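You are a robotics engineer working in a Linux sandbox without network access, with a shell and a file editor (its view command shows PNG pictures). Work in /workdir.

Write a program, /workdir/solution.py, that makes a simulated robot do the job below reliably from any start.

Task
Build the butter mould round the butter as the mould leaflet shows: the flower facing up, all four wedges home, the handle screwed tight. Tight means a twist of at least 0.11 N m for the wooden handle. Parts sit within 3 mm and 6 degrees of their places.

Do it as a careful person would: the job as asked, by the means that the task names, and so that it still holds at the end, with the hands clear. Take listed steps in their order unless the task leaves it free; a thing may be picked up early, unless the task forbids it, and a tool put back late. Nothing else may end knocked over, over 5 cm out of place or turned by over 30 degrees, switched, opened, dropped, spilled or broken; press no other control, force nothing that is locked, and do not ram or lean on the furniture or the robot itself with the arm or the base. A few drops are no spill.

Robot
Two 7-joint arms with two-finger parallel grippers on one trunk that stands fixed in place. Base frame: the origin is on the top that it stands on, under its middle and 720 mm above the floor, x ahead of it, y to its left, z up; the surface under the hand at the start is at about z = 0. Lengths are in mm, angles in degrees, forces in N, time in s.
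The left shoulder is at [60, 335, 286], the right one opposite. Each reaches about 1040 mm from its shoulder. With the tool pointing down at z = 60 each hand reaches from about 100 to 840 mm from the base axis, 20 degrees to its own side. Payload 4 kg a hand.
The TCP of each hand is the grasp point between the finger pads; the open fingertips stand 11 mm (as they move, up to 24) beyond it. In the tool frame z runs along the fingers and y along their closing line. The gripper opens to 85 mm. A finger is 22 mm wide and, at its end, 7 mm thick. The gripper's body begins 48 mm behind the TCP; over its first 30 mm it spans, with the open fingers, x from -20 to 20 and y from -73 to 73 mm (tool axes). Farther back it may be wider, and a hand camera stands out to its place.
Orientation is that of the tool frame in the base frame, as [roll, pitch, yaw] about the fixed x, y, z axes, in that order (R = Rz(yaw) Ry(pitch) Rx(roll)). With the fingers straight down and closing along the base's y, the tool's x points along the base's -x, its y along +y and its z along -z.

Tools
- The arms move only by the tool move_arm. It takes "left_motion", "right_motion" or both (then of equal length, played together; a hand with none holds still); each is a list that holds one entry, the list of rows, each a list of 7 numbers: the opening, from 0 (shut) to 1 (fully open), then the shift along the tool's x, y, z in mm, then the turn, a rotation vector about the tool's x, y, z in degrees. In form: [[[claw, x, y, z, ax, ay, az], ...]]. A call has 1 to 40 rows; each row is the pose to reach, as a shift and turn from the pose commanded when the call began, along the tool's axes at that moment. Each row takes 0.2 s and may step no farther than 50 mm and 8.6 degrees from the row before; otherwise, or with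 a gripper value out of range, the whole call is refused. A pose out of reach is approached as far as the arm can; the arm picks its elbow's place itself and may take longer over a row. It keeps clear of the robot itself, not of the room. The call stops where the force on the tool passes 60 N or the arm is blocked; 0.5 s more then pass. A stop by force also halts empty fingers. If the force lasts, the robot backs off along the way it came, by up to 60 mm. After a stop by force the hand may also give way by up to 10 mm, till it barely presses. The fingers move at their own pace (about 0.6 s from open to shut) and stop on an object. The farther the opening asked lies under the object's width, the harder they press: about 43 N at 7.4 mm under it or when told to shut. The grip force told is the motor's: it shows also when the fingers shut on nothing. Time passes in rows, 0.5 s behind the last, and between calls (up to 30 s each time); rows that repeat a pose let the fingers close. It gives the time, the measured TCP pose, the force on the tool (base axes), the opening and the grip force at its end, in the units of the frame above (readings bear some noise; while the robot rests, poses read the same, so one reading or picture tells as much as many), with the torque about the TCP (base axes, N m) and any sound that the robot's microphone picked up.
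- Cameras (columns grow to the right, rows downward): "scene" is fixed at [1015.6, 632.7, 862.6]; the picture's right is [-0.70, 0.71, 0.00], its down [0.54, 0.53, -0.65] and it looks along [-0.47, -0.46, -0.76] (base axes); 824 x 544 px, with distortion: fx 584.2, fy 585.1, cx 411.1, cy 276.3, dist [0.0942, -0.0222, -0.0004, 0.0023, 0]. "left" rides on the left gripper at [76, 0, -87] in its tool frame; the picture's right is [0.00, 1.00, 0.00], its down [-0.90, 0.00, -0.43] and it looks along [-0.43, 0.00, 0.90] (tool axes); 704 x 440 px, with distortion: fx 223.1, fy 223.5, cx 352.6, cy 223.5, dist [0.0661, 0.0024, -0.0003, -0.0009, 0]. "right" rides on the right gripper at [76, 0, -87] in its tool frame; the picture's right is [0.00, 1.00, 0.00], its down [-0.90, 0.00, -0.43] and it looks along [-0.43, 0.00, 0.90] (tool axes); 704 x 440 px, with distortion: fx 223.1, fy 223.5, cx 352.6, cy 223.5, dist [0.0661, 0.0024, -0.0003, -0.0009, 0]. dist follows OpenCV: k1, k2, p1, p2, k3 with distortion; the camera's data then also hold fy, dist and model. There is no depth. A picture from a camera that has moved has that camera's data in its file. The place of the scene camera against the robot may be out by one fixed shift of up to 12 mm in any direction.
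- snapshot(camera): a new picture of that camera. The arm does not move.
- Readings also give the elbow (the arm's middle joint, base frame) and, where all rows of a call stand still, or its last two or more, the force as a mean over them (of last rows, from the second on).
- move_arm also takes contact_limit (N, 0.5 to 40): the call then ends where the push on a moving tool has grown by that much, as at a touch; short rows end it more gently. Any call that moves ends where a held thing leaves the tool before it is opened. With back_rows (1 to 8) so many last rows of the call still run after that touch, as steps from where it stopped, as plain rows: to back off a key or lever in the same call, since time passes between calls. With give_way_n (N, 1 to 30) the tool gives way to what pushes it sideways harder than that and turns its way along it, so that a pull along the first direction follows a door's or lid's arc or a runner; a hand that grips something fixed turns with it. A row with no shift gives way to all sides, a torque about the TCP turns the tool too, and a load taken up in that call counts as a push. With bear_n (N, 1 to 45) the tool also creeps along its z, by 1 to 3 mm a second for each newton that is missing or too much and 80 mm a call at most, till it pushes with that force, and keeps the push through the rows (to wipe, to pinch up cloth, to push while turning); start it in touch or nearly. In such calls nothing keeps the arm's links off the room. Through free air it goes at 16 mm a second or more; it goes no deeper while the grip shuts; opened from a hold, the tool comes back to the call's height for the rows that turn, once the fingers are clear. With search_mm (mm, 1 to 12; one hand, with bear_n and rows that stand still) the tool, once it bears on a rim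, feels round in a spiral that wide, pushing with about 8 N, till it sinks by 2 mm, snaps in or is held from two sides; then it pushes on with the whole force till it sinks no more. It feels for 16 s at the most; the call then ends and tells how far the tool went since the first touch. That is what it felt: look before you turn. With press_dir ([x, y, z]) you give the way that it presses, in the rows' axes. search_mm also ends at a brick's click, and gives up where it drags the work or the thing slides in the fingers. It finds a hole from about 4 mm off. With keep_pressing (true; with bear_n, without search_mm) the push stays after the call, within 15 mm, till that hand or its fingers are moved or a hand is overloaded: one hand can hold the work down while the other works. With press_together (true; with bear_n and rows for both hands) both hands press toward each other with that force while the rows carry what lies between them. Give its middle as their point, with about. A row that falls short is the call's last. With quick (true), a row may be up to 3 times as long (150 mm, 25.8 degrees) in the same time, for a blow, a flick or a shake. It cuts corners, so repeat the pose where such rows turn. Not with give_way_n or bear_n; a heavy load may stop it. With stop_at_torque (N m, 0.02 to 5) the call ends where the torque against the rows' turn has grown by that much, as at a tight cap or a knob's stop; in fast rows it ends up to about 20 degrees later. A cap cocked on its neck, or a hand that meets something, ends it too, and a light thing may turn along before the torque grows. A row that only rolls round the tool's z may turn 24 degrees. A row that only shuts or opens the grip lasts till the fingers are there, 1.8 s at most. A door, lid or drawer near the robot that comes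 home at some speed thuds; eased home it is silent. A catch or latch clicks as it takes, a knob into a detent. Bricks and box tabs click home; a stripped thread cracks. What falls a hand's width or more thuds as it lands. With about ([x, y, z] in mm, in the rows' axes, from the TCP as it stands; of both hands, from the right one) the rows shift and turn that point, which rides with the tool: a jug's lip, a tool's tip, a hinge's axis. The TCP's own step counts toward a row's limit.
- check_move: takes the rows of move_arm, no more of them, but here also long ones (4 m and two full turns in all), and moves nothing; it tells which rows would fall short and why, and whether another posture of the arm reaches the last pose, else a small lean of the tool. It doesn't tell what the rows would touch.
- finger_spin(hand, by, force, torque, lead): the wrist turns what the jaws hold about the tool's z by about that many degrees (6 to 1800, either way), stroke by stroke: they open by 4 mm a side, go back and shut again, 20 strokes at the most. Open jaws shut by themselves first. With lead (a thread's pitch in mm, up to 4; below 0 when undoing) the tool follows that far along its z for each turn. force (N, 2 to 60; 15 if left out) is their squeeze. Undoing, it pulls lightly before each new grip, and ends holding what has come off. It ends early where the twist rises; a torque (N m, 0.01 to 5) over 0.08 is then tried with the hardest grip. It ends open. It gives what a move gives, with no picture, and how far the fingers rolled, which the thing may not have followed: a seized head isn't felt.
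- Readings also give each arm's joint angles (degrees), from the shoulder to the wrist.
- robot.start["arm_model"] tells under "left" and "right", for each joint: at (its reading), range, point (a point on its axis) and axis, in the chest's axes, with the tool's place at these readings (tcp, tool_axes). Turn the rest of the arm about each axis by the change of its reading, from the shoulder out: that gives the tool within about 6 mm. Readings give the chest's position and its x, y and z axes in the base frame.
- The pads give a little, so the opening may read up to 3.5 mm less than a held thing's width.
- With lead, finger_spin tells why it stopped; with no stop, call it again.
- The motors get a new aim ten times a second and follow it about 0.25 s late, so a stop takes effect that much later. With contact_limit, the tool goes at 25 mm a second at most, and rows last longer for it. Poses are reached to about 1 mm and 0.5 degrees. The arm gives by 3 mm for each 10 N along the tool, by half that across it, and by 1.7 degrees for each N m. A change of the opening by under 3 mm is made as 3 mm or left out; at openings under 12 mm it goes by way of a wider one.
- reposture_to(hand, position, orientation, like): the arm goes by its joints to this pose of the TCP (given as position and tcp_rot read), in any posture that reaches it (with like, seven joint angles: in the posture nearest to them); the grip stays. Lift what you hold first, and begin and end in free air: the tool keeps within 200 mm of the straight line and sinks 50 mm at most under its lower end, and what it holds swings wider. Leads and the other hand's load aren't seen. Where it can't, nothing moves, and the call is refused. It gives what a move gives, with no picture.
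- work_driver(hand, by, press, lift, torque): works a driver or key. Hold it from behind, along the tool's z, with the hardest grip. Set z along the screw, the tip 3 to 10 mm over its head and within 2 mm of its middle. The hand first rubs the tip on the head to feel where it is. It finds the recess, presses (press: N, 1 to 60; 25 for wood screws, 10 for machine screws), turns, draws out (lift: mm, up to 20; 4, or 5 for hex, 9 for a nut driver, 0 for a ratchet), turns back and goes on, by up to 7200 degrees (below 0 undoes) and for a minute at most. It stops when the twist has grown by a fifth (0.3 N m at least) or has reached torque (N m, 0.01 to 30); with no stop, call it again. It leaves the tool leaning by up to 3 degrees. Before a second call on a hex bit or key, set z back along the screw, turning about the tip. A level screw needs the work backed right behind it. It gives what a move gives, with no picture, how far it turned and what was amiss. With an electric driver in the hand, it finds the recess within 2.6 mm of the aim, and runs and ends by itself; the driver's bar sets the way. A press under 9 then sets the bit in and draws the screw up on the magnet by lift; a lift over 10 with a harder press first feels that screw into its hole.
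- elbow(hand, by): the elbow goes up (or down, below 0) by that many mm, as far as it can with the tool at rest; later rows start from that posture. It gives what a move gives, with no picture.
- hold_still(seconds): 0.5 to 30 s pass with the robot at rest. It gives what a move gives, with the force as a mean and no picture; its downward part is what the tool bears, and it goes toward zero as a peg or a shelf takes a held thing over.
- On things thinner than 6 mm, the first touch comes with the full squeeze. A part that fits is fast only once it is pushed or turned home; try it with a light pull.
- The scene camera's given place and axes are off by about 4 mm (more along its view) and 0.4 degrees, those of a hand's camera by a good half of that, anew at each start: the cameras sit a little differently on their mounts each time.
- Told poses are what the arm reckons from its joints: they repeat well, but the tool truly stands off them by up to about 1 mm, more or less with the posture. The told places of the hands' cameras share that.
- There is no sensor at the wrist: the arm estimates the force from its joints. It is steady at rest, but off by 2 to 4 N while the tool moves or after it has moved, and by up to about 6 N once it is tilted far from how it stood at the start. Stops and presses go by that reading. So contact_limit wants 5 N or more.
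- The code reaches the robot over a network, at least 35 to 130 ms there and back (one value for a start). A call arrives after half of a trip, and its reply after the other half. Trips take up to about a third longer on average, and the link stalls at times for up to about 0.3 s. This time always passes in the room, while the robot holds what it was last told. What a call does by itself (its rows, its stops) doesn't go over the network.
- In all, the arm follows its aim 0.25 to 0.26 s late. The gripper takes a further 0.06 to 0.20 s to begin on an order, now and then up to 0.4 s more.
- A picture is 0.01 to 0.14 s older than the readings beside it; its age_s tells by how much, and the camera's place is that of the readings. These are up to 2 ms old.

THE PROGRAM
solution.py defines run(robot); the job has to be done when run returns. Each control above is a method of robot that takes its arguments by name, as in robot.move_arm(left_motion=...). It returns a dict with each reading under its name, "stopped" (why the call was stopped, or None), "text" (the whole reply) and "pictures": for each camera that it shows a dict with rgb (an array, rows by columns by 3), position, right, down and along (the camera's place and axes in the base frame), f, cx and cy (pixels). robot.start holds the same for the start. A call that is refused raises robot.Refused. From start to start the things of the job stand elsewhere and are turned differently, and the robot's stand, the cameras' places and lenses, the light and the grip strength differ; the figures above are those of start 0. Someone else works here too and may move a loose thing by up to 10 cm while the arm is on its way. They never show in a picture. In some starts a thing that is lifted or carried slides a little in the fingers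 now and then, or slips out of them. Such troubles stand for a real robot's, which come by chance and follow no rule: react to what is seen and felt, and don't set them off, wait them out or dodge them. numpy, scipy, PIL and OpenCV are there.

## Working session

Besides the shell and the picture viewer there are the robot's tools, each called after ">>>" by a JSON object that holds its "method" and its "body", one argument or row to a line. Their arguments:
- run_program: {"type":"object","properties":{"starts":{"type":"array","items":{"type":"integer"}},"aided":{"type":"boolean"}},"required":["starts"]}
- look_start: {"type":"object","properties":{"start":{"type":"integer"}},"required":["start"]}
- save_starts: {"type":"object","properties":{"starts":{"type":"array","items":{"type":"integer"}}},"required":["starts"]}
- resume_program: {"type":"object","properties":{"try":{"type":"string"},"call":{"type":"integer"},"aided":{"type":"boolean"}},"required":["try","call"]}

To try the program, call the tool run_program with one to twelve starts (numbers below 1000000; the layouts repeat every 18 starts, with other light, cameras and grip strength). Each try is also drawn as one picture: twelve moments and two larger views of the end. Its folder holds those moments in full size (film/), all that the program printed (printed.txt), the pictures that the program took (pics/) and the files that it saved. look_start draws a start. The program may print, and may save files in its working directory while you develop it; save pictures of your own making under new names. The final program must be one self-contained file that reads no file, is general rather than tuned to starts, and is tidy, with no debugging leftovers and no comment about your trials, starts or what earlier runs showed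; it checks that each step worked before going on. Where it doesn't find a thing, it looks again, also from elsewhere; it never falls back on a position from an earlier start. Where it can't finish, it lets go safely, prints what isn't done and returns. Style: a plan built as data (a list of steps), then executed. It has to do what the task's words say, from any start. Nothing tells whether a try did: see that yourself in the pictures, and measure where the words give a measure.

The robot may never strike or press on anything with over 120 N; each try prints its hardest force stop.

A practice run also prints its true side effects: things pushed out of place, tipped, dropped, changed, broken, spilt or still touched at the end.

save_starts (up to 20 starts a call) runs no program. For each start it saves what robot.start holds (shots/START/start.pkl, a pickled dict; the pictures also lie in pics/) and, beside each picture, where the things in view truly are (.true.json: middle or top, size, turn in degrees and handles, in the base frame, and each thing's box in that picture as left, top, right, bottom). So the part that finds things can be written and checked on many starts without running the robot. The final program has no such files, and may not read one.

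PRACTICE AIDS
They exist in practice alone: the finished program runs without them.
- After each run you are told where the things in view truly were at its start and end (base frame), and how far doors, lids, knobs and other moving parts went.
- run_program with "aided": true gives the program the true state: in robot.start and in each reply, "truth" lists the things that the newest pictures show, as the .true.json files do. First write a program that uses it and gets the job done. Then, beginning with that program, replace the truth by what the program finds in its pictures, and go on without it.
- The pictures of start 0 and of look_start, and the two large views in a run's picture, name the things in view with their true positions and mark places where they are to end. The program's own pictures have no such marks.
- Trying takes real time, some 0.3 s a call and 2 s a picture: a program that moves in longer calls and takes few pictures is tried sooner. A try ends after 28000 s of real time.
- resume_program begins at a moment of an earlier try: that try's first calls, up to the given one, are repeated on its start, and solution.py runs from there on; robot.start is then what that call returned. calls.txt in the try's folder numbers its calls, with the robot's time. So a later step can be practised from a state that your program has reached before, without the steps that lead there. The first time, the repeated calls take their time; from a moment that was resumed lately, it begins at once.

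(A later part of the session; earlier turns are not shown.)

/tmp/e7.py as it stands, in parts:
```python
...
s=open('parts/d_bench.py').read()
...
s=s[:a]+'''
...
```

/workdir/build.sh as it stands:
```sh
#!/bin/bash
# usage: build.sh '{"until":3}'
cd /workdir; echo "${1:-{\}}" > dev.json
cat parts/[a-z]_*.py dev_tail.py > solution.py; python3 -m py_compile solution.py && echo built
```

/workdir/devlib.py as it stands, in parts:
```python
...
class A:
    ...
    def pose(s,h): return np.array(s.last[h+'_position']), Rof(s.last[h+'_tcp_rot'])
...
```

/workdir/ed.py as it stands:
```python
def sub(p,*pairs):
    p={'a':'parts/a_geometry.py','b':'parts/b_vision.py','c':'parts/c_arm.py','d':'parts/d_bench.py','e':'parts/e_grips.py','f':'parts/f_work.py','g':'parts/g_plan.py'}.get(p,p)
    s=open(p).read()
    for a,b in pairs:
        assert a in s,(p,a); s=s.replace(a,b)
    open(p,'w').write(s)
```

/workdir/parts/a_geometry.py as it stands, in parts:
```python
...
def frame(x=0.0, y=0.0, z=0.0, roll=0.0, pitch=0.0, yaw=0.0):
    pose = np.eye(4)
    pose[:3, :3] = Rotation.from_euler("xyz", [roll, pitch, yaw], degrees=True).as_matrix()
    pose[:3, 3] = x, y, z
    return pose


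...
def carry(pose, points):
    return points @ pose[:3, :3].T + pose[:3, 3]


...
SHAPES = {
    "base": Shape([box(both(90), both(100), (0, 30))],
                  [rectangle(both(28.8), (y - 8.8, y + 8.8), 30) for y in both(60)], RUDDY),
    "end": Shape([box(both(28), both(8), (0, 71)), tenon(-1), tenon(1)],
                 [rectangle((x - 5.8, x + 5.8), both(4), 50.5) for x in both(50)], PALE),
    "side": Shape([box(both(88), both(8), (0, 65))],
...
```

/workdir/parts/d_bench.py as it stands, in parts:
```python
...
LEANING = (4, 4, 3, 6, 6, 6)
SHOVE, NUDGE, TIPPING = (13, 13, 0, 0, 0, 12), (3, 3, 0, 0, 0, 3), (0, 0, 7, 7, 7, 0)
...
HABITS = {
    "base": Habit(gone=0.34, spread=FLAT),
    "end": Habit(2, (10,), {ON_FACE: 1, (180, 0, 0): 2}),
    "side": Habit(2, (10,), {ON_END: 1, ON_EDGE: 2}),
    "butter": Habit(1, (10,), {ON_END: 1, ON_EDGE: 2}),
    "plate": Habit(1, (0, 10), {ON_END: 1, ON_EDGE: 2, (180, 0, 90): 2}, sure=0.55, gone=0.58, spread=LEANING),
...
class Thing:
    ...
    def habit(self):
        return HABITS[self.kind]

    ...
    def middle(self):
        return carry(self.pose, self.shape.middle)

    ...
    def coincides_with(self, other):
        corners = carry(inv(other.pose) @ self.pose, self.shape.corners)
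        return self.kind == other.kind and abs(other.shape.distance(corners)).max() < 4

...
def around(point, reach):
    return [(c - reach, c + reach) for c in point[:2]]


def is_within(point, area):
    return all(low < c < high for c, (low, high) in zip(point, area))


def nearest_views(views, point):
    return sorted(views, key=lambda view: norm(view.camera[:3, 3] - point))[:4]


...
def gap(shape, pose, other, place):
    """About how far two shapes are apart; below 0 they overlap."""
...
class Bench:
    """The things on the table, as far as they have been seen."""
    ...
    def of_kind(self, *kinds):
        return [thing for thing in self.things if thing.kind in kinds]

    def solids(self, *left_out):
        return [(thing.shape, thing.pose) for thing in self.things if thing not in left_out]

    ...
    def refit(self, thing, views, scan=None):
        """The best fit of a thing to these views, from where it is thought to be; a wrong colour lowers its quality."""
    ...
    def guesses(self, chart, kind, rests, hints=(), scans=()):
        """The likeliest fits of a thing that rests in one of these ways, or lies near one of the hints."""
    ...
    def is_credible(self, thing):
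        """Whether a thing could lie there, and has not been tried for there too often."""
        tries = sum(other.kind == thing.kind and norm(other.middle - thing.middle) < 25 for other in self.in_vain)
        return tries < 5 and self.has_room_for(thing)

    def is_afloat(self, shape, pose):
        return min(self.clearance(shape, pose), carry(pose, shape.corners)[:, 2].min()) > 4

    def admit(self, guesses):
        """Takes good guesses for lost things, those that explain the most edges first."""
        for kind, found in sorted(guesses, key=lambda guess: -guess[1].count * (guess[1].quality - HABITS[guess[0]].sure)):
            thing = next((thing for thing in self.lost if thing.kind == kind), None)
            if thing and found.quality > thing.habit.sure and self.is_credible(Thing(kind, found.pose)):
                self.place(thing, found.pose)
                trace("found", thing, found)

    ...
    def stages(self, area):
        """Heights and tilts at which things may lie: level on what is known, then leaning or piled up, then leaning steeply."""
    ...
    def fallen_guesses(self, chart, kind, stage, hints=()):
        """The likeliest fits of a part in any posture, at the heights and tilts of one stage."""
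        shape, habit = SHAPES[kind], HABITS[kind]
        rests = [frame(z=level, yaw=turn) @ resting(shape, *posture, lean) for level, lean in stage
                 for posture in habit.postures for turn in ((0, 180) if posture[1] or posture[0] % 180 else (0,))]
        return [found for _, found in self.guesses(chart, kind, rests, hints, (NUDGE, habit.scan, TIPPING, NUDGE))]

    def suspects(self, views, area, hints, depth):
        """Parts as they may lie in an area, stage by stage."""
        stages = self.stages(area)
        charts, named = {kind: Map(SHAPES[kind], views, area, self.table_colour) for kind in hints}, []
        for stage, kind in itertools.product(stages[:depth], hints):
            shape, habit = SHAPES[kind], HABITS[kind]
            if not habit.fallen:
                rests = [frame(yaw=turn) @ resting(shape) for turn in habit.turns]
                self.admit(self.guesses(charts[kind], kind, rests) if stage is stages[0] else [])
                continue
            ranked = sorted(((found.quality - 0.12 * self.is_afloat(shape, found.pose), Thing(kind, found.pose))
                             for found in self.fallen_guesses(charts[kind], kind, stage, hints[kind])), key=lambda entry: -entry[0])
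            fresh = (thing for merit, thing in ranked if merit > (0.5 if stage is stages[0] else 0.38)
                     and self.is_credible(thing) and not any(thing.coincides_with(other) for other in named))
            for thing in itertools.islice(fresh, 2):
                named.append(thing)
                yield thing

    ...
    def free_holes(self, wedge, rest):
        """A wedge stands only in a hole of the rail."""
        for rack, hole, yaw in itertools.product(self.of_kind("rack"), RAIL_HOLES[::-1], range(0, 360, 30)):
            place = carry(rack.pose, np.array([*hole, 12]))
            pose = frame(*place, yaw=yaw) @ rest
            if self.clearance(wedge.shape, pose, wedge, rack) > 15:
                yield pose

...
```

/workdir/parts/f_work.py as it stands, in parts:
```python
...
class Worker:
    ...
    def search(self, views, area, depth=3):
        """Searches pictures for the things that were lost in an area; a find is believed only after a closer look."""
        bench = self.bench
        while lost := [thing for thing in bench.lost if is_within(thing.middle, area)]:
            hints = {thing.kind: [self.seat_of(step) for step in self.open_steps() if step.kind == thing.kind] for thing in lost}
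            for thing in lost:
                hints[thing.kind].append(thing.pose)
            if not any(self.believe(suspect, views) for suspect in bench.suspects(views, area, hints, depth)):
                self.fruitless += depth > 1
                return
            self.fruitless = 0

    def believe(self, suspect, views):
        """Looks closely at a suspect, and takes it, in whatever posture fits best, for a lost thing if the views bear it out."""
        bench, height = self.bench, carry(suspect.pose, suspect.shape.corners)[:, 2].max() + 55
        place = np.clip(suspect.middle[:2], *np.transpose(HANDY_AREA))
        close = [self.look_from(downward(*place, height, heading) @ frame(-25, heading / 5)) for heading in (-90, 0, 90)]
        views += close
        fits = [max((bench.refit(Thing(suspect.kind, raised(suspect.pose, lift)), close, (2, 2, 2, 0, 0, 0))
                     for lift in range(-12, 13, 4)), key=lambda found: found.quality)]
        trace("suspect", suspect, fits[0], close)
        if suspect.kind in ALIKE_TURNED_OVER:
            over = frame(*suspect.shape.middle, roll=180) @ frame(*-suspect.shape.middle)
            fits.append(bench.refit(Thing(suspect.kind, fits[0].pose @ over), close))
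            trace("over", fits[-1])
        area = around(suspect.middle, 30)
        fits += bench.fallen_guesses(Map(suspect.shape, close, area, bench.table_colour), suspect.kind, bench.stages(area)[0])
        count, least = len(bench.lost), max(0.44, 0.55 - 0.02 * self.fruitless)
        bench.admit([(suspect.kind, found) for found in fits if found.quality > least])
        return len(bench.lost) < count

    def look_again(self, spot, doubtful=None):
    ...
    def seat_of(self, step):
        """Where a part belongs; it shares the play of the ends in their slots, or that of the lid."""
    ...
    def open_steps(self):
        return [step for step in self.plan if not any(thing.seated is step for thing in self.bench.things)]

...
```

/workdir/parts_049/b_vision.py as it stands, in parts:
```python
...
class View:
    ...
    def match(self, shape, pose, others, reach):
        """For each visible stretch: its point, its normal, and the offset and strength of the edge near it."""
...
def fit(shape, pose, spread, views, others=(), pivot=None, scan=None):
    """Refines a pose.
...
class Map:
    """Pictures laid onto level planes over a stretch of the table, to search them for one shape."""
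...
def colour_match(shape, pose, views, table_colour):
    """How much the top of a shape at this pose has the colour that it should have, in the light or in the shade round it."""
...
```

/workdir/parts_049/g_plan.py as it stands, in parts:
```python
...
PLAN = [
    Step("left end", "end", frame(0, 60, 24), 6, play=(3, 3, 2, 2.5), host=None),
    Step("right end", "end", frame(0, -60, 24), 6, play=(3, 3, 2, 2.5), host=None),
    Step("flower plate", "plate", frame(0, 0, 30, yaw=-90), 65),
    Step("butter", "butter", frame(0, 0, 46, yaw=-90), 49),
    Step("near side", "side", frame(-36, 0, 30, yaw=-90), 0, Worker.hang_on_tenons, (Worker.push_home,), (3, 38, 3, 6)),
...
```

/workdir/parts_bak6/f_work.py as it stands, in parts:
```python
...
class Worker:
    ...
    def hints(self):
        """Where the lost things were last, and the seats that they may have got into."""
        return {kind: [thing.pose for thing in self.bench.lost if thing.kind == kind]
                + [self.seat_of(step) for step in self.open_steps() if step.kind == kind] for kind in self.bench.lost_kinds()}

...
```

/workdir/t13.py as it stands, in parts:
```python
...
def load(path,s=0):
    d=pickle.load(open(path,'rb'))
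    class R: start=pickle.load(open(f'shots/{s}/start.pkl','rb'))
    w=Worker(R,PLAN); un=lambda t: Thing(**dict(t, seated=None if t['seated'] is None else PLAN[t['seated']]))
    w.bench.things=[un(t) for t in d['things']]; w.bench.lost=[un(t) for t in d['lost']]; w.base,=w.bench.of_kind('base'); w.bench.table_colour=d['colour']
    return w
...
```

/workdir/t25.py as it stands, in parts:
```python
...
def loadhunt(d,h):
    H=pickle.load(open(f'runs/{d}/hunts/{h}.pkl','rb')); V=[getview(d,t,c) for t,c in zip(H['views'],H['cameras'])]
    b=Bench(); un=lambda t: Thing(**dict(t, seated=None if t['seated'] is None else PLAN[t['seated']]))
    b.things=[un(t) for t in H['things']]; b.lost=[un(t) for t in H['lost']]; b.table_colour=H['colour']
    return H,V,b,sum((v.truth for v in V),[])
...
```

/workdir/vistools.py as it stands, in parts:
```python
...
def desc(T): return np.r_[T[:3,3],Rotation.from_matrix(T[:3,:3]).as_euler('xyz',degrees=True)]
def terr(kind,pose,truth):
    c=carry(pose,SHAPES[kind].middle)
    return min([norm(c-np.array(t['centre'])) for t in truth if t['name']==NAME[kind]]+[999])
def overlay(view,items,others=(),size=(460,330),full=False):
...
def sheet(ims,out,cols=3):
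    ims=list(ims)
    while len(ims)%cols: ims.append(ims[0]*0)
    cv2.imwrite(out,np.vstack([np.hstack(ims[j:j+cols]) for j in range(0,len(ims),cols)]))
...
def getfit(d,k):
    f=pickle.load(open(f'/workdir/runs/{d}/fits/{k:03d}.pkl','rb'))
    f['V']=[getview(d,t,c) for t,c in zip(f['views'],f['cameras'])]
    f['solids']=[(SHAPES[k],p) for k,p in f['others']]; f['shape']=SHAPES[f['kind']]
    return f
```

```bash
cd /workdir; cat > t44.py <<'E'
from vis import *
import glob,re
L=[]
for fn in sorted(glob.glob('runs/0[345]*/log.txt')):
    d=fn.split('/')[1]; n=None
    for l in open(fn):
        if m:=re.match(r'  suspect: .*fit#(\d+)',l): n=int(m[1])
        elif l.startswith('#'): n=None
        elif n and (m:=re.match(r'  found: (\w+)\[(.*?)\] terr=(\S+) q=(\S+)',l)):
            if os.path.exists(f'runs/{d}/fits/{n:03d}.pkl'): L.append((d,n,m[1],np.array(m[2].split(),float),float(m[3]),float(m[4])))
pickle.dump(L,open('finds.pkl','wb'))
import collections; print(collections.Counter((k,e>5) for _,_,k,_,e,_ in L))
print([(d,n,k,e,q) for d,n,k,_,e,q in L if e>5 and k!='wedge' and d!='051_start206'])
E
python3 t44.py; cat vis.py | head -50; grep -n "def desc" -A3 vistools.py; sed -n '/^def sweep/,/^def robust_step/p' parts/b_vision.py;  sed -n '/^def colour_match/,/^$/p' parts/b_vision.py
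```

```text
Counter({('handle', False): 35, ('wedge', False): 29, ('side', False): 22, ('butter', True): 20, ('wedge', True): 20, ('end', False): 18, ('plate', False): 18, ('butter', False): 9, ('lid', False): 7, ('plate', True): 2})
[('034_start17', 1, 'plate', 10.2, 0.65), ('034_start17', 23, 'plate', 157.7, 0.76)]
import pickle,time,sys,os
exec(''.join(open(f'/workdir/parts/{n}').read() for n in sorted(os.listdir('/workdir/parts')) if n.endswith('.py')))
exec(open('/workdir/vistools.py').read())
def trace(*a): pass
7:def desc(T): return np.r_[T[:3,3],Rotation.from_matrix(T[:3,:3]).as_euler('xyz',degrees=True)]
8-def terr(kind,pose,truth):
9-    c=carry(pose,SHAPES[kind].middle)
10-    return min([norm(c-np.array(t['centre'])) for t in truth if t['name']==NAME[kind]]+[999])
def sweep(shape, pose, pivot, limits, views, others):
    """The merit and pivot that lay the shape's edges best on the pictures', within limits of shift and turn."""
    steps = [1.5] * 3 + [min(3.0, np.degrees(2 / shape.radius))] * 3
    axes = [np.linspace(-limit, limit, 2 * min(int(np.ceil(limit / step)), 10) + 1) for limit, step in zip(limits, steps)]
    changes = np.array(list(itertools.product(*axes)))
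    pivots = pivot @ from_change(changes)
    poses, merit, count = pivots @ inv(pivot) @ pose, np.zeros(len(changes)), 10
    for view in views:
        chosen = view.visible(shape, pose, others)
        chosen = chosen[::len(chosen) // 90 + 1]
        if len(chosen):
            x, y = view.strips(shape, pose, chosen)[2].T
            points = shape.points[chosen] @ poses[:, :3, :3].transpose(0, 2, 1) + poses[:, None, :3, 3]
            found = view.read(view.field, view.pixels(points))
            merit += found[..., 0] @ (x * x - y * y) + found[..., 1] @ (2 * x * y)
            count += len(chosen)
    merit = merit / count - 0.02 * ((changes / np.maximum(limits, 1e-6)) ** 2).sum(1)
    return merit.max(), pivots[merit.argmax()]


def fit(shape, pose, spread, views, others=(), pivot=None, scan=None):
    """Refines a pose.

    spread is how far it may be off, along and about the pivot's axes (upright, through the
    shape's middle, if none is given); scan holds the limits of a coarse search made first.
    """
    start = upright_pivot(shape, pose) if pivot is None else pivot
    place, spread = inv(start) @ pose, np.array(spread, float)
    pivot = start if scan is None else sweep(shape, pose, start, scan, views, others)[1]
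    for reach in (3.5, 2.5, 1.8, 1.5, 1.5):
        found = []
        for view in views:
            points, normals, offset, strength = view.match(shape, pivot @ place, others, reach)
            found.append((view.leverage(carry(pivot @ place, points), normals, pivot), offset, strength))
        leverage, offset, strength = map(np.concatenate, zip(*found))
        change = robust_step(leverage, offset, strength, reach, change_between(start, pivot), spread)
        pivot = pivot @ from_change(change)
    hits = strength * np.exp(-0.5 * ((offset - leverage @ change) / 0.7) ** 2)
    latest = hits[len(hits) - len(found[-1][1]):]
    return Fit(pivot @ place, hits.sum() / (len(hits) + 5), latest.sum() / (len(latest) + 5), len(hits))


def unless_beaten(likely, other, lead):
    """The fit that was likelier beforehand, unless the other is better by this much."""
    return other if other.quality > likely.quality + lead else likely


def calibrate(pose, views):
    """Fits the base and the camera's seat on the hand together; returns the fit and the seat's error."""
    shape, start = SHAPES["base"], pose
    spread, error = np.array([9, 9, 0.001, 0.02, 0.02, 3, 2.5, 2.5, 4, 0.3, 0.3, 0.3]), np.eye(4)
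    for reach in (7, 5, 3, 2, 1.5, 1.5, 1.5):
        found = []
        for view in views:
            view.camera = told_camera(view.picture) @ error
            points, normals, offset, strength = view.match(shape, pose, (), reach)
            points = carry(pose, points)
            found.append((np.c_[view.leverage(points, normals, pose), -view.leverage(points, normals, view.camera)],
                          offset, strength))
        leverage, offset, strength = map(np.concatenate, zip(*found))
        gone = np.r_[change_between(start, pose), change_between(np.eye(4), error)]
        change = robust_step(leverage, offset, strength, reach, gone, spread)
        pose, error = pose @ from_change(change[:6]), error @ from_change(change[6:])
    return fit(shape, pose, spread[:6], views), error


# ---------------------------------------------------------------- searching the table

def resting(shape, roll=0.0, pitch=0.0, yaw=0.0, lean=np.eye(4)):
    """The shape turned this way, with its middle over the origin and its lowest point at z = 0."""
    pose = lean @ frame(roll=roll, pitch=pitch, yaw=yaw) @ frame(*-shape.middle)
    return raised(pose, -carry(pose, shape.corners)[:, 2].min())


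def top_points(shape, pose):
    """Points of a shape's upper surface, and points just outside it as seen from above."""
    corners = carry(pose, shape.corners)
    low, high = corners.min(0), corners.max(0)
    step = max(2.0, np.sqrt(np.prod((high - low)[:2]) / 60))
    grid = np.dstack(np.meshgrid(*(np.arange(a - 3 * step, b + 3 * step, step) for a, b in zip(low[:2], high[:2]))))
    starts = np.c_[grid.reshape(-1, 2), np.full(grid.size // 2, high[2] + 1)]
    depth = high[2] - low[2] + 2
    local, ways = carry(inv(pose), starts), np.tile(-pose[2, :3] * depth, (len(starts), 1))
    share = shape.entry(local, ways)
    inner = np.isfinite(shape.entry(local, ways, -1.5))
    outer = np.isinf(shape.entry(local, ways, 3)) & np.isfinite(shape.entry(local, ways, 3 + step))
    top = starts[inner] - UP * depth * share[inner, None]
    return top, np.c_[starts[outer, :2], np.full(outer.sum(), top[:, 2].mean())]


def likeness(colours, colour):
    return np.exp(-0.5 * (((colours - colour[0]) / colour[1]) ** 2).sum(-1)).astype(np.float32)


class Map:
    """Pictures laid onto level planes over a stretch of the table, to search them for one shape."""

    def __init__(self, shape, views, area, table_colour):
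        self.shape, self.views, self.table_colour = shape, views, table_colour
        self.cell = 1.5 if shape.radius < 45 else 2.0 if shape.radius < 120 else 3.0
        self.border = int((1.4 * shape.radius + 12) / self.cell)
        self.xs, self.ys = (np.arange(low, high, self.cell) for low, high in area)
        wide = [np.arange(-self.border, len(a) + self.border) * self.cell + a[0] for a in (self.xs, self.ys)]
        self.grid, self.levels = np.dstack(np.meshgrid(*wide)), {}

    def level(self, z):
        """Edge directions (two layers) and likeness to the shape's colour on the plane at height z."""
        z = 5 * round(z / 5)
        if z not in self.levels:
            points = np.dstack([self.grid, np.full(self.grid.shape[:2], z)])
            total, weights = 0, 0.15
            for view in self.views:
                pixels, ways = view.pixels(points), view.camera[:3, 3] - points
                weight = cv2.erode(view.read(view.free, pixels), np.ones((5, 5)))
                weight *= (unit(ways)[..., 2].clip(0) ** 5).astype(np.float32)
                flat = view.read(view.image, pixels)
                colour = likeness(hues(flat) - self.table_colour, self.shape.colour)
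                total = total + np.dstack([edge_field(flat, 0.9), colour]) * weight[..., None]
                weights = weights + weight
            layers = total / weights[..., None]
            layers[..., :2] -= cv2.GaussianBlur(layers[..., :2], (0, 0), 5)
            self.levels[z] = cv2.split(layers)
        return self.levels[z]

    def candidates(self, pose, yaws, count):
        """The likeliest (merit, pose) of the shape resting as in pose, at any place and these yaws."""
        shape = self.shape
        chosen = shape.outline(carry(inv(pose), UP * 5000))
        spans = unit(shape.spans[chosen] @ pose[:3, :3].T)
        level = np.flatnonzero(abs(spans[:, 2]) < 0.65)
        level = level[np.linspace(0, len(level) - 1, min(len(level), 70)).astype(int)]
        edges, headings = carry(pose, shape.points[chosen[level]]), bearing(spans[level].T)
        inner, outer = top_points(shape, pose)
        best, best_yaw = np.full((len(self.ys), len(self.xs)), -9, np.float32), np.zeros((len(self.ys), len(self.xs)))
        for yaw in yaws:
            merit, double = np.zeros_like(best), np.radians(2 * (headings + yaw))
            for points, layer, weights in ((edges, 0, -np.cos(double)), (edges, 1, -np.sin(double)),
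                                           (inner, 2, np.full(len(inner), 0.35)), (outer, 2, np.full(len(outer), -0.25))):
                cells = np.round(carry(frame(yaw=yaw), points)[:, :2] / self.cell).astype(int) + self.border
                for (i, j), z, weight in zip(cells, points[:, 2], weights / len(points)):
                    part = self.level(z)[layer][j:j + len(self.ys), i:i + len(self.xs)]
                    cv2.scaleAdd(part, weight, merit, merit)
            best_yaw[merit > best] = yaw
            best = np.maximum(best, merit)
        rows, columns = np.nonzero(best == cv2.dilate(best, np.ones((7, 7))))
        return [(best[j, i], frame(self.xs[i], self.ys[j], yaw=best_yaw[j, i]) @ pose)
                for j, i in sorted(zip(rows, columns), key=lambda cell: -best[cell])[:count]]


def colour_match(shape, pose, views, table_colour):
    """How much the top of a shape at this pose has the colour that it should have, in the light or in the shade round it."""
    (inner, outer), totals, count = top_points(shape, pose), np.zeros(2), 1e-3
    for view in views:
        weight = view.read(view.free, view.pixels(inner)) * unit(view.camera[:3, 3] - inner)[:, 2].clip(0) ** 4
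        top, beside = (hues(view.read(view.image, view.pixels(points))) - table_colour for points in (inner, outer))
        shade = min(np.median(beside[:, 2]), 0)
        totals += [weight @ likeness(top - [0, 0, dimming], shape.colour) for dimming in (0, shade)]
        count += weight.sum()
    return totals.max() / count
def colour_match(shape, pose, views, table_colour):
    """How much the top of a shape at this pose has the colour that it should have, in the light or in the shade round it."""
    (inner, outer), totals, count = top_points(shape, pose), np.zeros(2), 1e-3
    for view in views:
        weight = view.read(view.free, view.pixels(inner)) * unit(view.camera[:3, 3] - inner)[:, 2].clip(0) ** 4
        top, beside = (hues(view.read(view.image, view.pixels(points))) - table_colour for points in (inner, outer))
        shade = min(np.median(beside[:, 2]), 0)
        totals += [weight @ likeness(top - [0, 0, dimming], shape.colour) for dimming in (0, shade)]
        count += weight.sum()
    return totals.max() / count
```

```bash
cd /workdir; sed -n 1,40p vistools.py | grep -n "def getfit" -A8; cat > t45.py <<'E'
from vis import *
import glob
L=[r for r in pickle.load(open('finds.pkl','rb')) if r[2] in sys.argv[1:] and r[0]!='051_start206']
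for d,n,k,p,e,q in sorted(L,key=lambda r:r[4]>5):
    f=getfit(d,n); S=SHAPES[k]; pose=frame(*p); col=pickle.load(open(glob.glob(f'runs/{d}/state*.pkl')[0],'rb'))['colour']
    r=fit(S,pose,LEANING,f['V'],f['solids']); pose=r.pose
    ax=int(np.ptp(S.corners,axis=0).argmax())
    sh=[fit(S,pose@frame(*np.eye(3)[ax]*s),(1,1,1,2,2,2),f['V'],f['solids']).quality for s in (-10,10)]
    cm=colour_match(S,pose,f['V'],col)
    g=min([gap(S,pose,*s) for s in f['solids']]+[carry(pose,S.corners)[:,2].min()])
    print(d[:12],n,k,'T' if e<5 else 'F','q%.2f'%r.quality,'n',r.count,'drop %.2f %.2f'%(r.quality-max(sh),r.quality-np.mean(sh)),'col %.2f'%cm,'gap %.1f'%g,'up' if pose[2,2]>.8 else '')
E
python3 t45.py wedge
```

```text
33:def getfit(d,k):
34-    f=pickle.load(open(f'/workdir/runs/{d}/fits/{k:03d}.pkl','rb'))
35-    f['V']=[getview(d,t,c) for t,c in zip(f['views'],f['cameras'])]
36-    f['solids']=[(SHAPES[k],p) for k,p in f['others']]; f['shape']=SHAPES[f['kind']]
37-    return f
039_start20 125 wedge T q0.71 n 251 drop 0.19 0.20 col 0.44 gap 1.4 
039_start21 88 wedge T q0.61 n 125 drop 0.24 0.24 col 0.46 gap -1.3 
039_start21 111 wedge T q0.61 n 115 drop 0.12 0.16 col 0.45 gap -7.7 up
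039_start21 129 wedge T q0.60 n 118 drop 0.11 0.14 col 0.47 gap -7.8 up
039_start21 147 wedge T q0.52 n 117 drop 0.09 0.09 col 0.39 gap -7.5 up
039_start21 149 wedge T q0.52 n 122 drop 0.12 0.12 col 0.48 gap -7.2 up
039_start21 171 wedge T q0.54 n 116 drop 0.05 0.09 col 0.42 gap -8.0 up
039_start21 189 wedge T q0.61 n 107 drop 0.15 0.18 col 0.43 gap -7.6 up
039_start21 211 wedge T q0.56 n 122 drop 0.04 0.11 col 0.42 gap -7.2 up
039_start22 130 wedge T q0.74 n 212 drop 0.16 0.21 col 0.50 gap -1.1 
039_start22 131 wedge T q0.65 n 215 drop 0.23 0.24 col 0.65 gap -1.6 
039_start22 148 wedge T q0.73 n 120 drop 0.20 0.20 col 0.46 gap -11.3 up
044_start24 74 wedge T q0.69 n 106 drop 0.20 0.22 col 0.34 gap -10.4 up
044_start25 92 wedge T q0.74 n 249 drop 0.22 0.25 col 0.43 gap -0.9 
044_start26 87 wedge T q0.71 n 169 drop 0.25 0.30 col 0.55 gap 0.8 
044_start28 85 wedge T q0.66 n 227 drop 0.24 0.26 col 0.35 gap -0.1 
044_start28 100 wedge T q0.78 n 105 drop 0.21 0.23 col 0.31 gap -10.0 up
044_start29 113 wedge T q0.74 n 116 drop 0.21 0.23 col 0.36 gap -11.4 up
044_start29 115 wedge T q0.78 n 119 drop 0.24 0.24 col 0.37 gap -10.5 up
047_start31 99 wedge T q0.77 n 101 drop 0.24 0.25 col 0.35 gap -10.5 up
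051_start210 79 wedge T q0.72 n 214 drop 0.11 0.14 col 0.22 gap -0.1 
051_start210 82 wedge T q0.68 n 258 drop 0.21 0.24 col 0.35 gap -0.2 
051_start211 114 wedge T q0.68 n 115 drop 0.18 0.20 col 0.41 gap -10.0 up
051_start217 94 wedge T q0.67 n 95 drop 0.18 0.22 col 0.36 gap -11.2 up
053_start219 94 wedge T q0.71 n 264 drop 0.18 0.20 col 0.40 gap 0.5 
053_start223 69 wedge T q0.81 n 122 drop 0.23 0.24 col 0.40 gap -10.2 up
053_start224 103 wedge T q0.63 n 209 drop 0.11 0.11 col 0.39 gap -1.3 
053_start225 94 wedge T q0.72 n 110 drop 0.19 0.23 col 0.33 gap -10.0 up
053_start225 109 wedge T q0.67 n 258 drop 0.22 0.23 col 0.32 gap -1.5 
051_start211 99 wedge F q0.63 n 208 drop 0.00 0.03 col 0.23 gap 0.5 
053_start220 68 wedge F q0.62 n 172 drop 0.03 0.09 col 0.22 gap 1.6 
053_start220 70 wedge F q0.54 n 98 drop -0.02 0.01 col 0.26 gap -1.5 
053_start220 72 wedge F q0.64 n 152 drop -0.01 -0.00 col 0.31 gap 0.1 
053_start220 74 wedge F q0.65 n 162 drop 0.05 0.07 col 0.30 gap -2.5 
053_start220 75 wedge F q0.64 n 225 drop 0.01 0.06 col 0.26 gap -0.7 
053_start220 78 wedge F q0.59 n 111 drop -0.06 0.05 col 0.28 gap -1.3 
053_start220 80 wedge F q0.54 n 78 drop 0.14 0.14 col 0.24 gap -2.3 
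053_start220 82 wedge F q0.64 n 161 drop 0.00 0.01 col 0.27 gap -1.9 
053_start220 84 wedge F q0.71 n 137 drop 0.01 0.02 col 0.29 gap -2.8 
053_start220 86 wedge F q0.67 n 154 drop 0.02 0.07 col 0.26 gap -2.6 
053_start220 89 wedge F q0.48 n 69 drop 0.07 0.12 col 0.26 gap -2.9 
053_start221 72 wedge F q0.63 n 152 drop -0.02 0.01 col 0.30 gap -2.9 
053_start221 74 wedge F q0.61 n 129 drop -0.05 -0.01 col 0.33 gap -2.5 
053_start221 76 wedge F q0.68 n 134 drop -0.00 0.02 col 0.33 gap -1.9 
053_start221 78 wedge F q0.59 n 128 drop -0.02 -0.02 col 0.27 gap -3.1 
053_start221 114 wedge F q0.68 n 224 drop 0.00 0.01 col 0.30 gap 0.5 
053_start221 116 wedge F q0.70 n 227 drop 0.03 0.03 col 0.30 gap 0.9 
053_start223 68 wedge F q0.68 n 150 drop 0.02 0.06 col 0.29 gap -4.7 
053_start225 68 wedge F q0.62 n 155 drop 0.01 0.02 col 0.31 gap 0.2 
```

```bash
cd /workdir; python3 t45.py handle side end plate butter lid | awk '{k=$3 $4; a[k]=a[k] " " $9} END{for(k in a) print k, a[k]}'; cat t25.py; cat t24.py
```

```text
sideT  0.32 0.24 0.27 0.20 0.24 0.18 0.18 0.16 0.14 0.15 0.14 0.19 0.20 0.20 0.15 0.15 0.20 0.24 0.25 0.21 0.22 0.20
lidT  0.31 0.30 0.29 0.32 0.32 0.35 0.39
plateF  0.14 0.25
endT  0.32 0.31 0.31 0.32 0.34 0.20 0.26 0.30 0.32 0.30 0.37 0.32 0.33 0.27 0.29 0.29 0.32 0.27
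plateT  0.20 0.19 0.51 0.51 0.48 0.46 0.45 0.53 0.54 0.48 0.56 0.41 0.45 0.52 0.39 0.46 0.47 0.52
butterT  0.34 0.27 0.23 0.30 0.29 0.25 0.27 0.31
handleT  0.43 0.44 0.46 0.04 0.25 0.44 0.06 0.09 0.11 0.03 0.44 0.44 0.43 0.44 0.62 0.04 0.55 0.51 0.04 0.33 0.39 0.44 0.45 0.43 0.35 0.42 0.46 0.46 0.03 0.03 0.38 0.39 0.30 0.04 0.03
# t25.py run hunt [x y z r p y]: replay a search
from vis import *
def loadhunt(d,h):
    H=pickle.load(open(f'runs/{d}/hunts/{h}.pkl','rb')); V=[getview(d,t,c) for t,c in zip(H['views'],H['cameras'])]
    b=Bench(); un=lambda t: Thing(**dict(t, seated=None if t['seated'] is None else PLAN[t['seated']]))
    b.things=[un(t) for t in H['things']]; b.lost=[un(t) for t in H['lost']]; b.table_colour=H['colour']
    return H,V,b,sum((v.truth for v in V),[])
if __name__=='__main__':
    H,V,b,truth=loadhunt(*sys.argv[1:3]); th=b.lost[0]; print(np.round(H['area']).tolist(),th.kind,th.middle.round(),[t['centre'] for t in V[-1].truth if t['name']==NAME[th.kind]])
    if sys.argv[3:]:
        T=Thing(th.kind,frame(*map(float,sys.argv[3:9]))); r=b.refit(T,nearest_views(V,T.middle)); print('at truth',round(r.quality,2),r.count,round(colour_match(T.shape,r.pose,V,b.table_colour),2),b.has_room_for(Thing(T.kind,r.pose)))
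        sheet([overlay(v,[(T.shape,r.pose)],b.solids(),(300,240)) for v in nearest_views(V,T.middle)],'v/h.png',4)
    g=b.guesses
    def spy(chart,kind,rests,*a):
        t=time.time(); R=g(chart,kind,rests,*a); print(' stage',len(rests),round(time.time()-t),sorted([(round(float(f.quality),2),round(terr(kind,f.pose,truth))) for _,f in R])[::-1][:6]); return R
    b.guesses=spy
    for s in b.suspects(V,H['area'],{th.kind:[th.pose]},3): print('  suspect',round(terr(s.kind,s.pose,truth),1))
# offline first survey: t24.py run_dir...
from vis import *
import glob
for d in sys.argv[1:]:
    S=sorted(glob.glob(f'runs/{d}/state*.pkl'),key=lambda f:int(f.split('state')[1][:-4])); st=pickle.load(open(S[0],'rb'))
    tags=sorted(int(os.path.basename(f)[:-4]) for f in glob.glob(f'runs/{d}/views/*.pkl'))
    V=[getview(d,t) for t in tags[:8]+tags[11:12]]
    for v in V: v.camera=told_camera(v.picture)@st['err']
    b=Bench(); b.table_colour=st['colour']; b.place(b.lost[0],next(t['pose'] for t in st['things'] if t['kind']=='base'))
    t=time.time(); b.take_stock(V); truth=sum((v.truth for v in V),[])
    print(d,round(time.time()-t),b.lost_kinds(),[(t.kind,round(terr(t.kind,t.pose,truth),1) if truth else t.middle[:2].round().tolist()) for t in b.things if not truth or terr(t.kind,t.pose,truth)>2.5])
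```

```bash
cd /workdir; cat > t46.py <<'E'
from t25 import *
import glob
out=[]
for h in sorted(glob.glob('runs/0[345]*/hunts/*_1.pkl')):
    d=h.split('/')[1]; H=pickle.load(open(h,'rb'))
    if [t['kind'] for t in H['lost']]!=['wedge'] or len(H['views'])!=4: continue
    H,V,b,truth=loadhunt(d,os.path.basename(h)[:-4])
    if not truth: continue
    out.append((d,os.path.basename(h)[:-4]))
out=out[int(sys.argv[1])::2]
print(len(out))
for d,h in out[:22]:
    H,V,b,truth=loadhunt(d,h); S=SHAPES['wedge']
    known=[t.middle for t in b.of_kind('wedge')]
    R=b.fallen_guesses(Map(S,V,H['area'],b.table_colour),'wedge',b.stages(H['area'])[0],[b.lost[0].pose]); row=[]; named=[]
    for r in sorted(R,key=lambda r:-r.quality):
        T=Thing('wedge',r.pose)
        if r.quality<.5 or not b.is_credible(T) or any(T.coincides_with(o) for o in named): continue
        named.append(T); W=nearest_views(V,T.middle)
        q=lambda s:fit(S,r.pose@frame(z=s),(1,1,1,2,2,2),W,b.solids()).quality
        e=terr('wedge',r.pose,truth)
        row.append(f"{'T' if e<5 else 'f' if e>15 else 't'}{'^' if r.pose[2,2]>.8 else ''}{r.quality:.2f}/{r.quality-max(q(-10),q(10)):.2f}")
        if len(row)==5: break
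    print(d[:12],h,*row,flush=True)
E
(python3 t46.py 0 > r.txt &) ; timeout 560 python3 t46.py 1 > s.txt; sleep 10; cat r.txt s.txt | sort
```

```text
039_start20 585_1 T0.83/0.28
039_start21 346_1 T0.71/0.19 T0.55/0.06 T0.53/0.08
039_start21 443_1 T^0.56/0.11
039_start21 496_1 T^0.59/0.18 f0.56/0.08 f0.56/-0.01 f0.54/-0.05
039_start21 549_1 T^0.66/0.18
039_start21 574_1 T^0.65/0.19
039_start21 629_1 T^0.56/0.12
039_start21 682_1 T^0.62/0.20
039_start21 737_1 T^0.68/0.17 f0.54/-0.03 f0.53/0.00 f0.52/0.01
039_start21 790_1 T^0.54/0.16
039_start21 858_1
039_start22 404_1 T0.83/0.25
039_start22 424_1 T0.74/0.24
039_start22 507_1 f0.54/0.07
044_start24 315_1 T^0.73/0.13 f0.56/0.03 f0.51/0.03
044_start24 402_1
044_start25 283_1 T0.79/0.22
044_start26 370_1 T0.81/0.26 f0.60/0.00 f0.53/-0.00 f0.51/-0.02
044_start28 295_1 T0.76/0.25
044_start28 365_1 T^0.75/0.11
044_start28 412_1
044_start29 355_1
044_start29 384_1
047_start31 235_1 T^0.67/0.07
051_start210 236_1
051_start210 270_1 T0.79/0.25
051_start211 550_1
051_start211 596_1 T^0.75/0.16
051_start217 340_1
053_start219 290_1 T0.70/0.14
053_start220 233_1
053_start220 256_1 f0.56/0.01 f0.55/-0.01
053_start220 279_1
053_start220 302_1 f0.55/-0.01 f0.54/0.01
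053_start220 322_1
053_start220 350_1 f0.59/0.02 f0.56/0.00 f0.55/0.05 f0.54/0.02 f0.54/0.04
053_start220 373_1 f0.58/-0.01 f0.54/-0.03 f0.52/0.05
053_start220 396_1
053_start220 419_1
053_start220 443_1
053_start220 466_1 f0.60/0.03 f0.54/0.01
053_start221 221_1 f0.54/0.01 f0.54/-0.03 f0.54/-0.02 f0.54/0.04
053_start221 244_1 f0.57/0.10 f0.57/0.07 f0.53/0.03 f0.52/0.07 f0.51/0.00
053_start221 267_1 f0.51/-0.00
27
28
```

```bash
cd /workdir; python3 - <<'E'
from ed import sub
sub('d',
("""    def is_afloat(self, shape, pose):""",
'''    def follows_an_edge(self, thing, views):
        """Whether what looks like a lying wedge is only a long dark edge, along which it fits as well when shifted."""
        if thing.kind != "wedge" or thing.pose[2, 2] > 0.8:
            return False
        here, *shifted = (fit(thing.shape, thing.pose @ frame(z=shift), (1, 1, 1, 2, 2, 2), views, self.solids()).quality
                          for shift in (0, -10, 10))
        return max(shifted) > here - 0.08

    def is_afloat(self, shape, pose):'''),
("""        return [found for _, found in self.guesses(chart, kind, rests, hints, (NUDGE, habit.scan, TIPPING, NUDGE))]
""","""        return [found for _, found in self.guesses(chart, kind, rests, hints, (NUDGE, habit.scan, TIPPING, NUDGE))]
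"""),
("""                     and self.is_credible(thing) and not any(thing.coincides_with(other) for other in named))
""","""                     and self.is_credible(thing) and not any(thing.coincides_with(other) for other in named)
                     and not self.follows_an_edge(thing, nearest_views(views, thing.middle)))
"""))
sub('f',
("""                hints[thing.kind].append(thing.pose)
""","""                hints[thing.kind] += [pose for pose in (thing.pose, self.taken_from) if pose is not None]
"""),
("""        bench.admit([(suspect.kind, found) for found in fits if found.quality > least])
""","""        bench.admit([(suspect.kind, found) for found in fits
                     if found.quality > least and not bench.follows_an_edge(Thing(suspect.kind, found.pose), close)])
"""))
E
cat > t47.py <<'E'
# replay wedge hunts: suspects with the taken_from hint
from t25 import *
import glob
for a in sys.argv[1:]:
    d,h=a.split(':'); H,V,b,truth=loadhunt(d,h)
    n=max(k for k in (int(f.split('state')[1][:-4]) for f in glob.glob(f'runs/{d}/state*.pkl')) if k<int(h.split('_')[0]))
    taken=pickle.load(open(f'runs/{d}/state{n}.pkl','rb')).get('taken'); t=time.time()
    print(a,np.round(H['area']).tolist(),None if taken is None else taken[:3,3].round(),[(round(terr(s.kind,s.pose,truth)),'^' if s.pose[2,2]>.8 else '') for s in b.suspects(V,H['area'],{'wedge':[b.lost[0].pose]+([] if taken is None else [taken])},1)],round(time.time()-t),flush=True)
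E
python3 t47.py 053_start220:233_1 051_start211:550_1 051_start217:340_1 044_start29:355_1 044_start29:384_1 044_start28:412_1 > r.txt & python3 t47.py 044_start24:402_1 051_start210:236_1 053_start221:221_1 053_start221:409_1 053_start223:218_1 053_start225:218_1; wait; cat r.txt
```

```text
044_start24:402_1 [[474.0, 754.0], [394.0, 674.0]] [613. 534.  11.] [(1, '^')] 10
051_start210:236_1 [[464.0, 744.0], [251.0, 531.0]] [615. 442.  12.] [] 11
053_start221:221_1 [[476.0, 756.0], [247.0, 527.0]] [621. 397.  12.] [(1, '^')] 11
053_start221:409_1 [[485.0, 765.0], [395.0, 675.0]] [625. 535.  12.] [(2, '^')] 10
053_start223:218_1 [[454.0, 734.0], [246.0, 526.0]] [597. 396.  12.] [(0, '^')] 11
053_start225:218_1 [[477.0, 757.0], [259.0, 539.0]] [622. 408.  12.] [(3, '^')] 11
053_start220:233_1 [[478.0, 758.0], [249.0, 529.0]] [618. 389.  12.] [(1, '^')] 11
051_start211:550_1 [[471.0, 751.0], [245.0, 525.0]] [615. 395.  11.] [(1, '^')] 11
051_start217:340_1 [[475.0, 755.0], [257.0, 537.0]] [615. 397.  11.] [(1, '^')] 11
044_start29:355_1 [[463.0, 743.0], [396.0, 676.0]] [603. 536.  12.] [] 9
044_start29:384_1 [[463.0, 743.0], [396.0, 676.0]] [603. 536.  11.] [] 9
044_start28:412_1 [[445.0, 725.0], [377.0, 657.0]] [596. 548.  11.] [(0, '^')] 10
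```

```bash
cd /workdir; python3 ev.py 044_start29 051_start210 | grep -E "wedge has" | cut -c1-400; cat > t48.py <<'E'
from t25 import *
H,V,b,truth=loadhunt('044_start29','355_1')
print([ (t['centre'],t.get('turn')) for t in V[-1].truth if t['name']==NAME['wedge']],[t.middle.round() for t in b.of_kind('wedge')])
T=Thing('wedge',frame(603,536,12,yaw=0))
for y in (0,30,60,90):
    r=b.refit(Thing('wedge',frame(603,536,12,yaw=y)),V,(5,5,0,0,0,30)); print(r.quality,r.count,desc(r.pose))
sheet([overlay(v,[(T.shape,r.pose)],b.solids(),(300,240)) for v in V],'v/h.png',4)
E
python3 t48.py
```

```text
[9 near right wedge @336] g !fingers missed wedge@344 <wedge 603 536 11 0 0 42 e1.9 q.68> @362 g !wedge has slipped@373 <wedge 602 537 11 0 0 0 e1.1 q.70> @391 g 
[7 far right wedge @214] g !wedge has slipped@225 LOST  ['wedge'] <wedge 579 281 51 128 -5 170 e1.6 q.68> @243 g g !wedge has slipped@258 <wedge 539 399 15 112 -90 172 e0.7 q.68> @278 g g 
[([550.0, 260.0, 80.0], None), ([551.0, 139.0, 80.0], None), ([451.0, 259.0, 80.0], None), ([603.0, 537.0, 47.0], None), ([550.0, 260.0, 80.0], None), ([551.0, 139.0, 80.0], None), ([451.0, 259.0, 80.0], None), ([603.0, 537.0, 47.0], None), ([550.0, 260.0, 80.0], None), ([551.0, 139.0, 80.0], None), ([451.0, 259.0, 80.0], None), ([603.0, 537.0, 47.0], None), ([550.0, 260.0, 80.0], None), ([551.0, 139.0, 80.0], None), ([451.0, 259.0, 80.0], None), ([603.0, 537.0, 47.0], None)] [array([451., 259.,  80.]), array([551., 260.,  80.]), array([551., 139.,  80.])]
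0.5953783063645147 240 [603.35 535.67  12.08   0.     0.02  31.72]
0.7629760815616575 235 [603.22 535.93  11.57  -0.    -0.01  42.92]
0.7642160261905218 235 [603.23 535.93  11.55   0.    -0.01  44.21]
0.5475535088168995 229 [603.65 536.86  12.34   0.     0.01  91.21]
```

```bash
cd /workdir; cat > t48.py <<'E'
from t25 import *
H,V,b,truth=loadhunt('044_start29','355_1'); S=SHAPES['wedge']
print(desc(b.lost[0].pose),[t.kind for t in b.things])
R=b.fallen_guesses(Map(S,V,H['area'],b.table_colour),'wedge',b.stages(H['area'])[0],[b.lost[0].pose,frame(603,536,12)])
for r in R[:2]+sorted(R,key=lambda r:-r.quality)[:5]:
    T=Thing('wedge',r.pose); print(round(r.quality,2),r.count,desc(r.pose),b.is_credible(T),b.is_afloat(S,r.pose),round(colour_match(S,r.pose,V,b.table_colour),2))
E
python3 t48.py
```

```text
[602.84 536.35  12.3    0.    -0.03 -46.67] ['base', 'plate', 'lid', 'side', 'leaflet', 'end', 'side', 'wedge', 'handle', 'wedge', 'wedge', 'board', 'rack', 'end', 'butter']
0.33 198 [599.16 542.72  18.63   4.42   6.73 -22.52] True False 0.31
0.76 235 [603.22 535.93  11.52  -0.    -0.01  43.15] True False 0.35
0.76 235 [603.22 535.93  11.52  -0.    -0.01  43.15] True False 0.35
0.38 60 [494.12 589.69  -0.63  92.1   -4.86 -88.1 ] False False 0.02
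0.37 296 [558.01 584.49  20.02  89.96  19.83 -88.89] True False 0.06
0.33 198 [599.16 542.72  18.63   4.42   6.73 -22.52] True False 0.31
0.3 254 [ 557.02  590.25   13.74  160.27  -89.99 -159.72] True False 0.12
```

```bash
cd /workdir; python3 - <<'E'
from ed import sub
sub('f',
("""            hints = {thing.kind: [self.seat_of(step) for step in self.open_steps() if step.kind == thing.kind] for thing in lost}
            for thing in lost:
                hints[thing.kind] += [pose for pose in (thing.pose, self.taken_from) if pose is not None]
""","""            hints = {}
            for thing in lost:
                hints.setdefault(thing.kind, []).extend(pose for pose in self.haunts(thing) if is_within(pose[:3, 3], area))
"""),
("""    def search(self, views, area, depth=3):""",
'''    def haunts(self, thing):
        """Poses near which a lost thing is likely to be."""
        yield thing.pose
        yield from (self.seat_of(step) for step in self.open_steps() if step.kind == thing.kind)
        if thing.kind == "wedge":
            yield from self.bench.free_holes(thing, np.eye(4))
        elif self.taken_from is not None:
            yield self.taken_from

    def search(self, views, area, depth=3):'''))
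E
sed -i "s/+(\[\] if taken is None else \[taken\])/+list(b.free_holes(b.lost[0],np.eye(4)))/" t47.py
python3 t47.py 053_start220:233_1 051_start211:550_1 051_start217:340_1 044_start29:355_1 044_start29:384_1 > r.txt & python3 t47.py 044_start24:402_1  053_start221:221_1 053_start221:409_1 053_start223:218_1 053_start225:218_1; wait; cat r.txt
```

```text
044_start24:402_1 [[474.0, 754.0], [394.0, 674.0]] [613. 534.  11.] [(1, '^'), (2, '^')] 14
053_start221:221_1 [[476.0, 756.0], [247.0, 527.0]] [621. 397.  12.] [(1, '^')] 13
053_start221:409_1 [[485.0, 765.0], [395.0, 675.0]] [625. 535.  12.] [(2, '^')] 15
053_start223:218_1 [[454.0, 734.0], [246.0, 526.0]] [597. 396.  12.] [(0, '^')] 13
053_start225:218_1 [[477.0, 757.0], [259.0, 539.0]] [622. 408.  12.] [(3, '^'), (2, '^')] 12
053_start220:233_1 [[478.0, 758.0], [249.0, 529.0]] [618. 389.  12.] [(1, '^')] 12
051_start211:550_1 [[471.0, 751.0], [245.0, 525.0]] [615. 395.  11.] [(1, '^')] 12
051_start217:340_1 [[475.0, 755.0], [257.0, 537.0]] [615. 397.  11.] [(1, '^')] 12
044_start29:355_1 [[463.0, 743.0], [396.0, 676.0]] [603. 536.  12.] [(1, '^'), (3, '^')] 13
044_start29:384_1 [[463.0, 743.0], [396.0, 676.0]] [603. 536.  11.] [(1, '^')] 15
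```

```bash
cd /workdir; cat > t49.py <<'E'
# offline believe() on recorded suspects that were false or not accepted
from vis import *
import glob,re
L=[]
for fn in sorted(glob.glob('runs/0[345]*/log.txt')):
    d=fn.split('/')[1]
    if d=='051_start206': continue
    for l in open(fn):
        if (m:=re.match(r'  suspect: (\w+)\[.*?\] terr=(\S+) q=(\S+).*fit#(\d+)',l)) and (float(m[2])>8 or float(m[3])<.55) and os.path.exists(f'runs/{d}/fits/{int(m[4]):03d}.pkl'):
            L.append((d,int(m[4]),m[1],float(m[2]),float(m[3])))
L=L[int(sys.argv[1])::2]; print(len(L),flush=True)
for d,n,k,e,q in L:
    f=getfit(d,n); S=SHAPES[k]; b=Bench(); b.table_colour=pickle.load(open(glob.glob(f'runs/{d}/state*.pkl')[0],'rb'))['colour']
    b.things=[Thing(kk,p,seated=(PLAN[0] if kk!='base' and p[2,2]>.99 and norm(p[:2,3]-(500,200))<85 and p[2,3]>20 else None)) for kk,p in f['others']]
    truth=sum((v.truth for v in f['V']),[]); area=around(carry(f['prior'],S.middle),30)
    R=b.fallen_guesses(Map(S,f['V'],area,b.table_colour),k,b.stages(area)[0])
    R=sorted((r for r in R if r.quality>.44 and b.is_credible(Thing(k,r.pose))),key=lambda r:-r.count*(r.quality-HABITS[k].sure))
    R=[r for r in R[:12] if not b.follows_an_edge(Thing(k,r.pose),f['V'])]
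    best=next((r for r in R if r.quality>.55),R[0] if R else None)
    print(d[:12],n,k,f'e{e:.0f} q{q}','->',best and f'q{best.quality:.2f} e{terr(k,best.pose,truth):.0f} n{best.count}',flush=True)
E
(python3 t49.py 0 > r.txt 2>&1 &) ; timeout 570 python3 t49.py 1 > s.txt 2>&1; cat r.txt s.txt | grep -v None | sort; cat r.txt s.txt | grep -c None
```

```text
034_start17 1 plate e9 q0.65 -> q0.47 e10 n282
039_start21 229 wedge e2 q0.5 -> q0.56 e2 n113
039_start21 230 wedge e2 q0.52 -> q0.56 e1 n110
039_start21 231 wedge e12 q0.53 -> q0.57 e2 n86
039_start21 233 wedge e58 q0.38 -> q0.45 e2 n48
039_start21 235 wedge e3 q0.52 -> q0.56 e1 n100
044_start24 152 handle e4 q0.35 -> q0.55 e1 n197
044_start24 153 handle e6 q0.31 -> q0.60 e1 n196
044_start24 154 handle e12 q0.35 -> q0.58 e1 n190
047_start31 123 handle e1 q0.4 -> q0.62 e1 n207
047_start31 124 handle e2 q0.4 -> q0.66 e2 n205
047_start31 125 handle e1 q0.39 -> q0.62 e1 n205
047_start31 126 handle e1 q0.4 -> q0.69 e1 n207
051_start211 73 side e1 q0.48 -> q0.49 e1 n461
051_start211 74 side e17 q0.35 -> q0.48 e1 n488
051_start211 75 side e1 q0.51 -> q0.51 e1 n492
051_start211 76 side e18 q0.35 -> q0.48 e1 n452
051_start211 77 side e2 q0.49 -> q0.49 e1 n478
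051_start211 78 side e2 q0.49 -> q0.49 e1 n479
051_start211 79 side e1 q0.54 -> q0.54 e1 n487
053_start225 94 wedge e5 q0.41 -> q0.71 e2 n97
32
32
43
```

```bash
cd /workdir; ./build.sh '{"draws":6,"pick":3,"seed":13,"among":[0,1,4,5,6,7,8,9,10,11],"most":1,"odds":0.12,"patience":14,"share":[0.1,1.0]}'
```

```text
built
```

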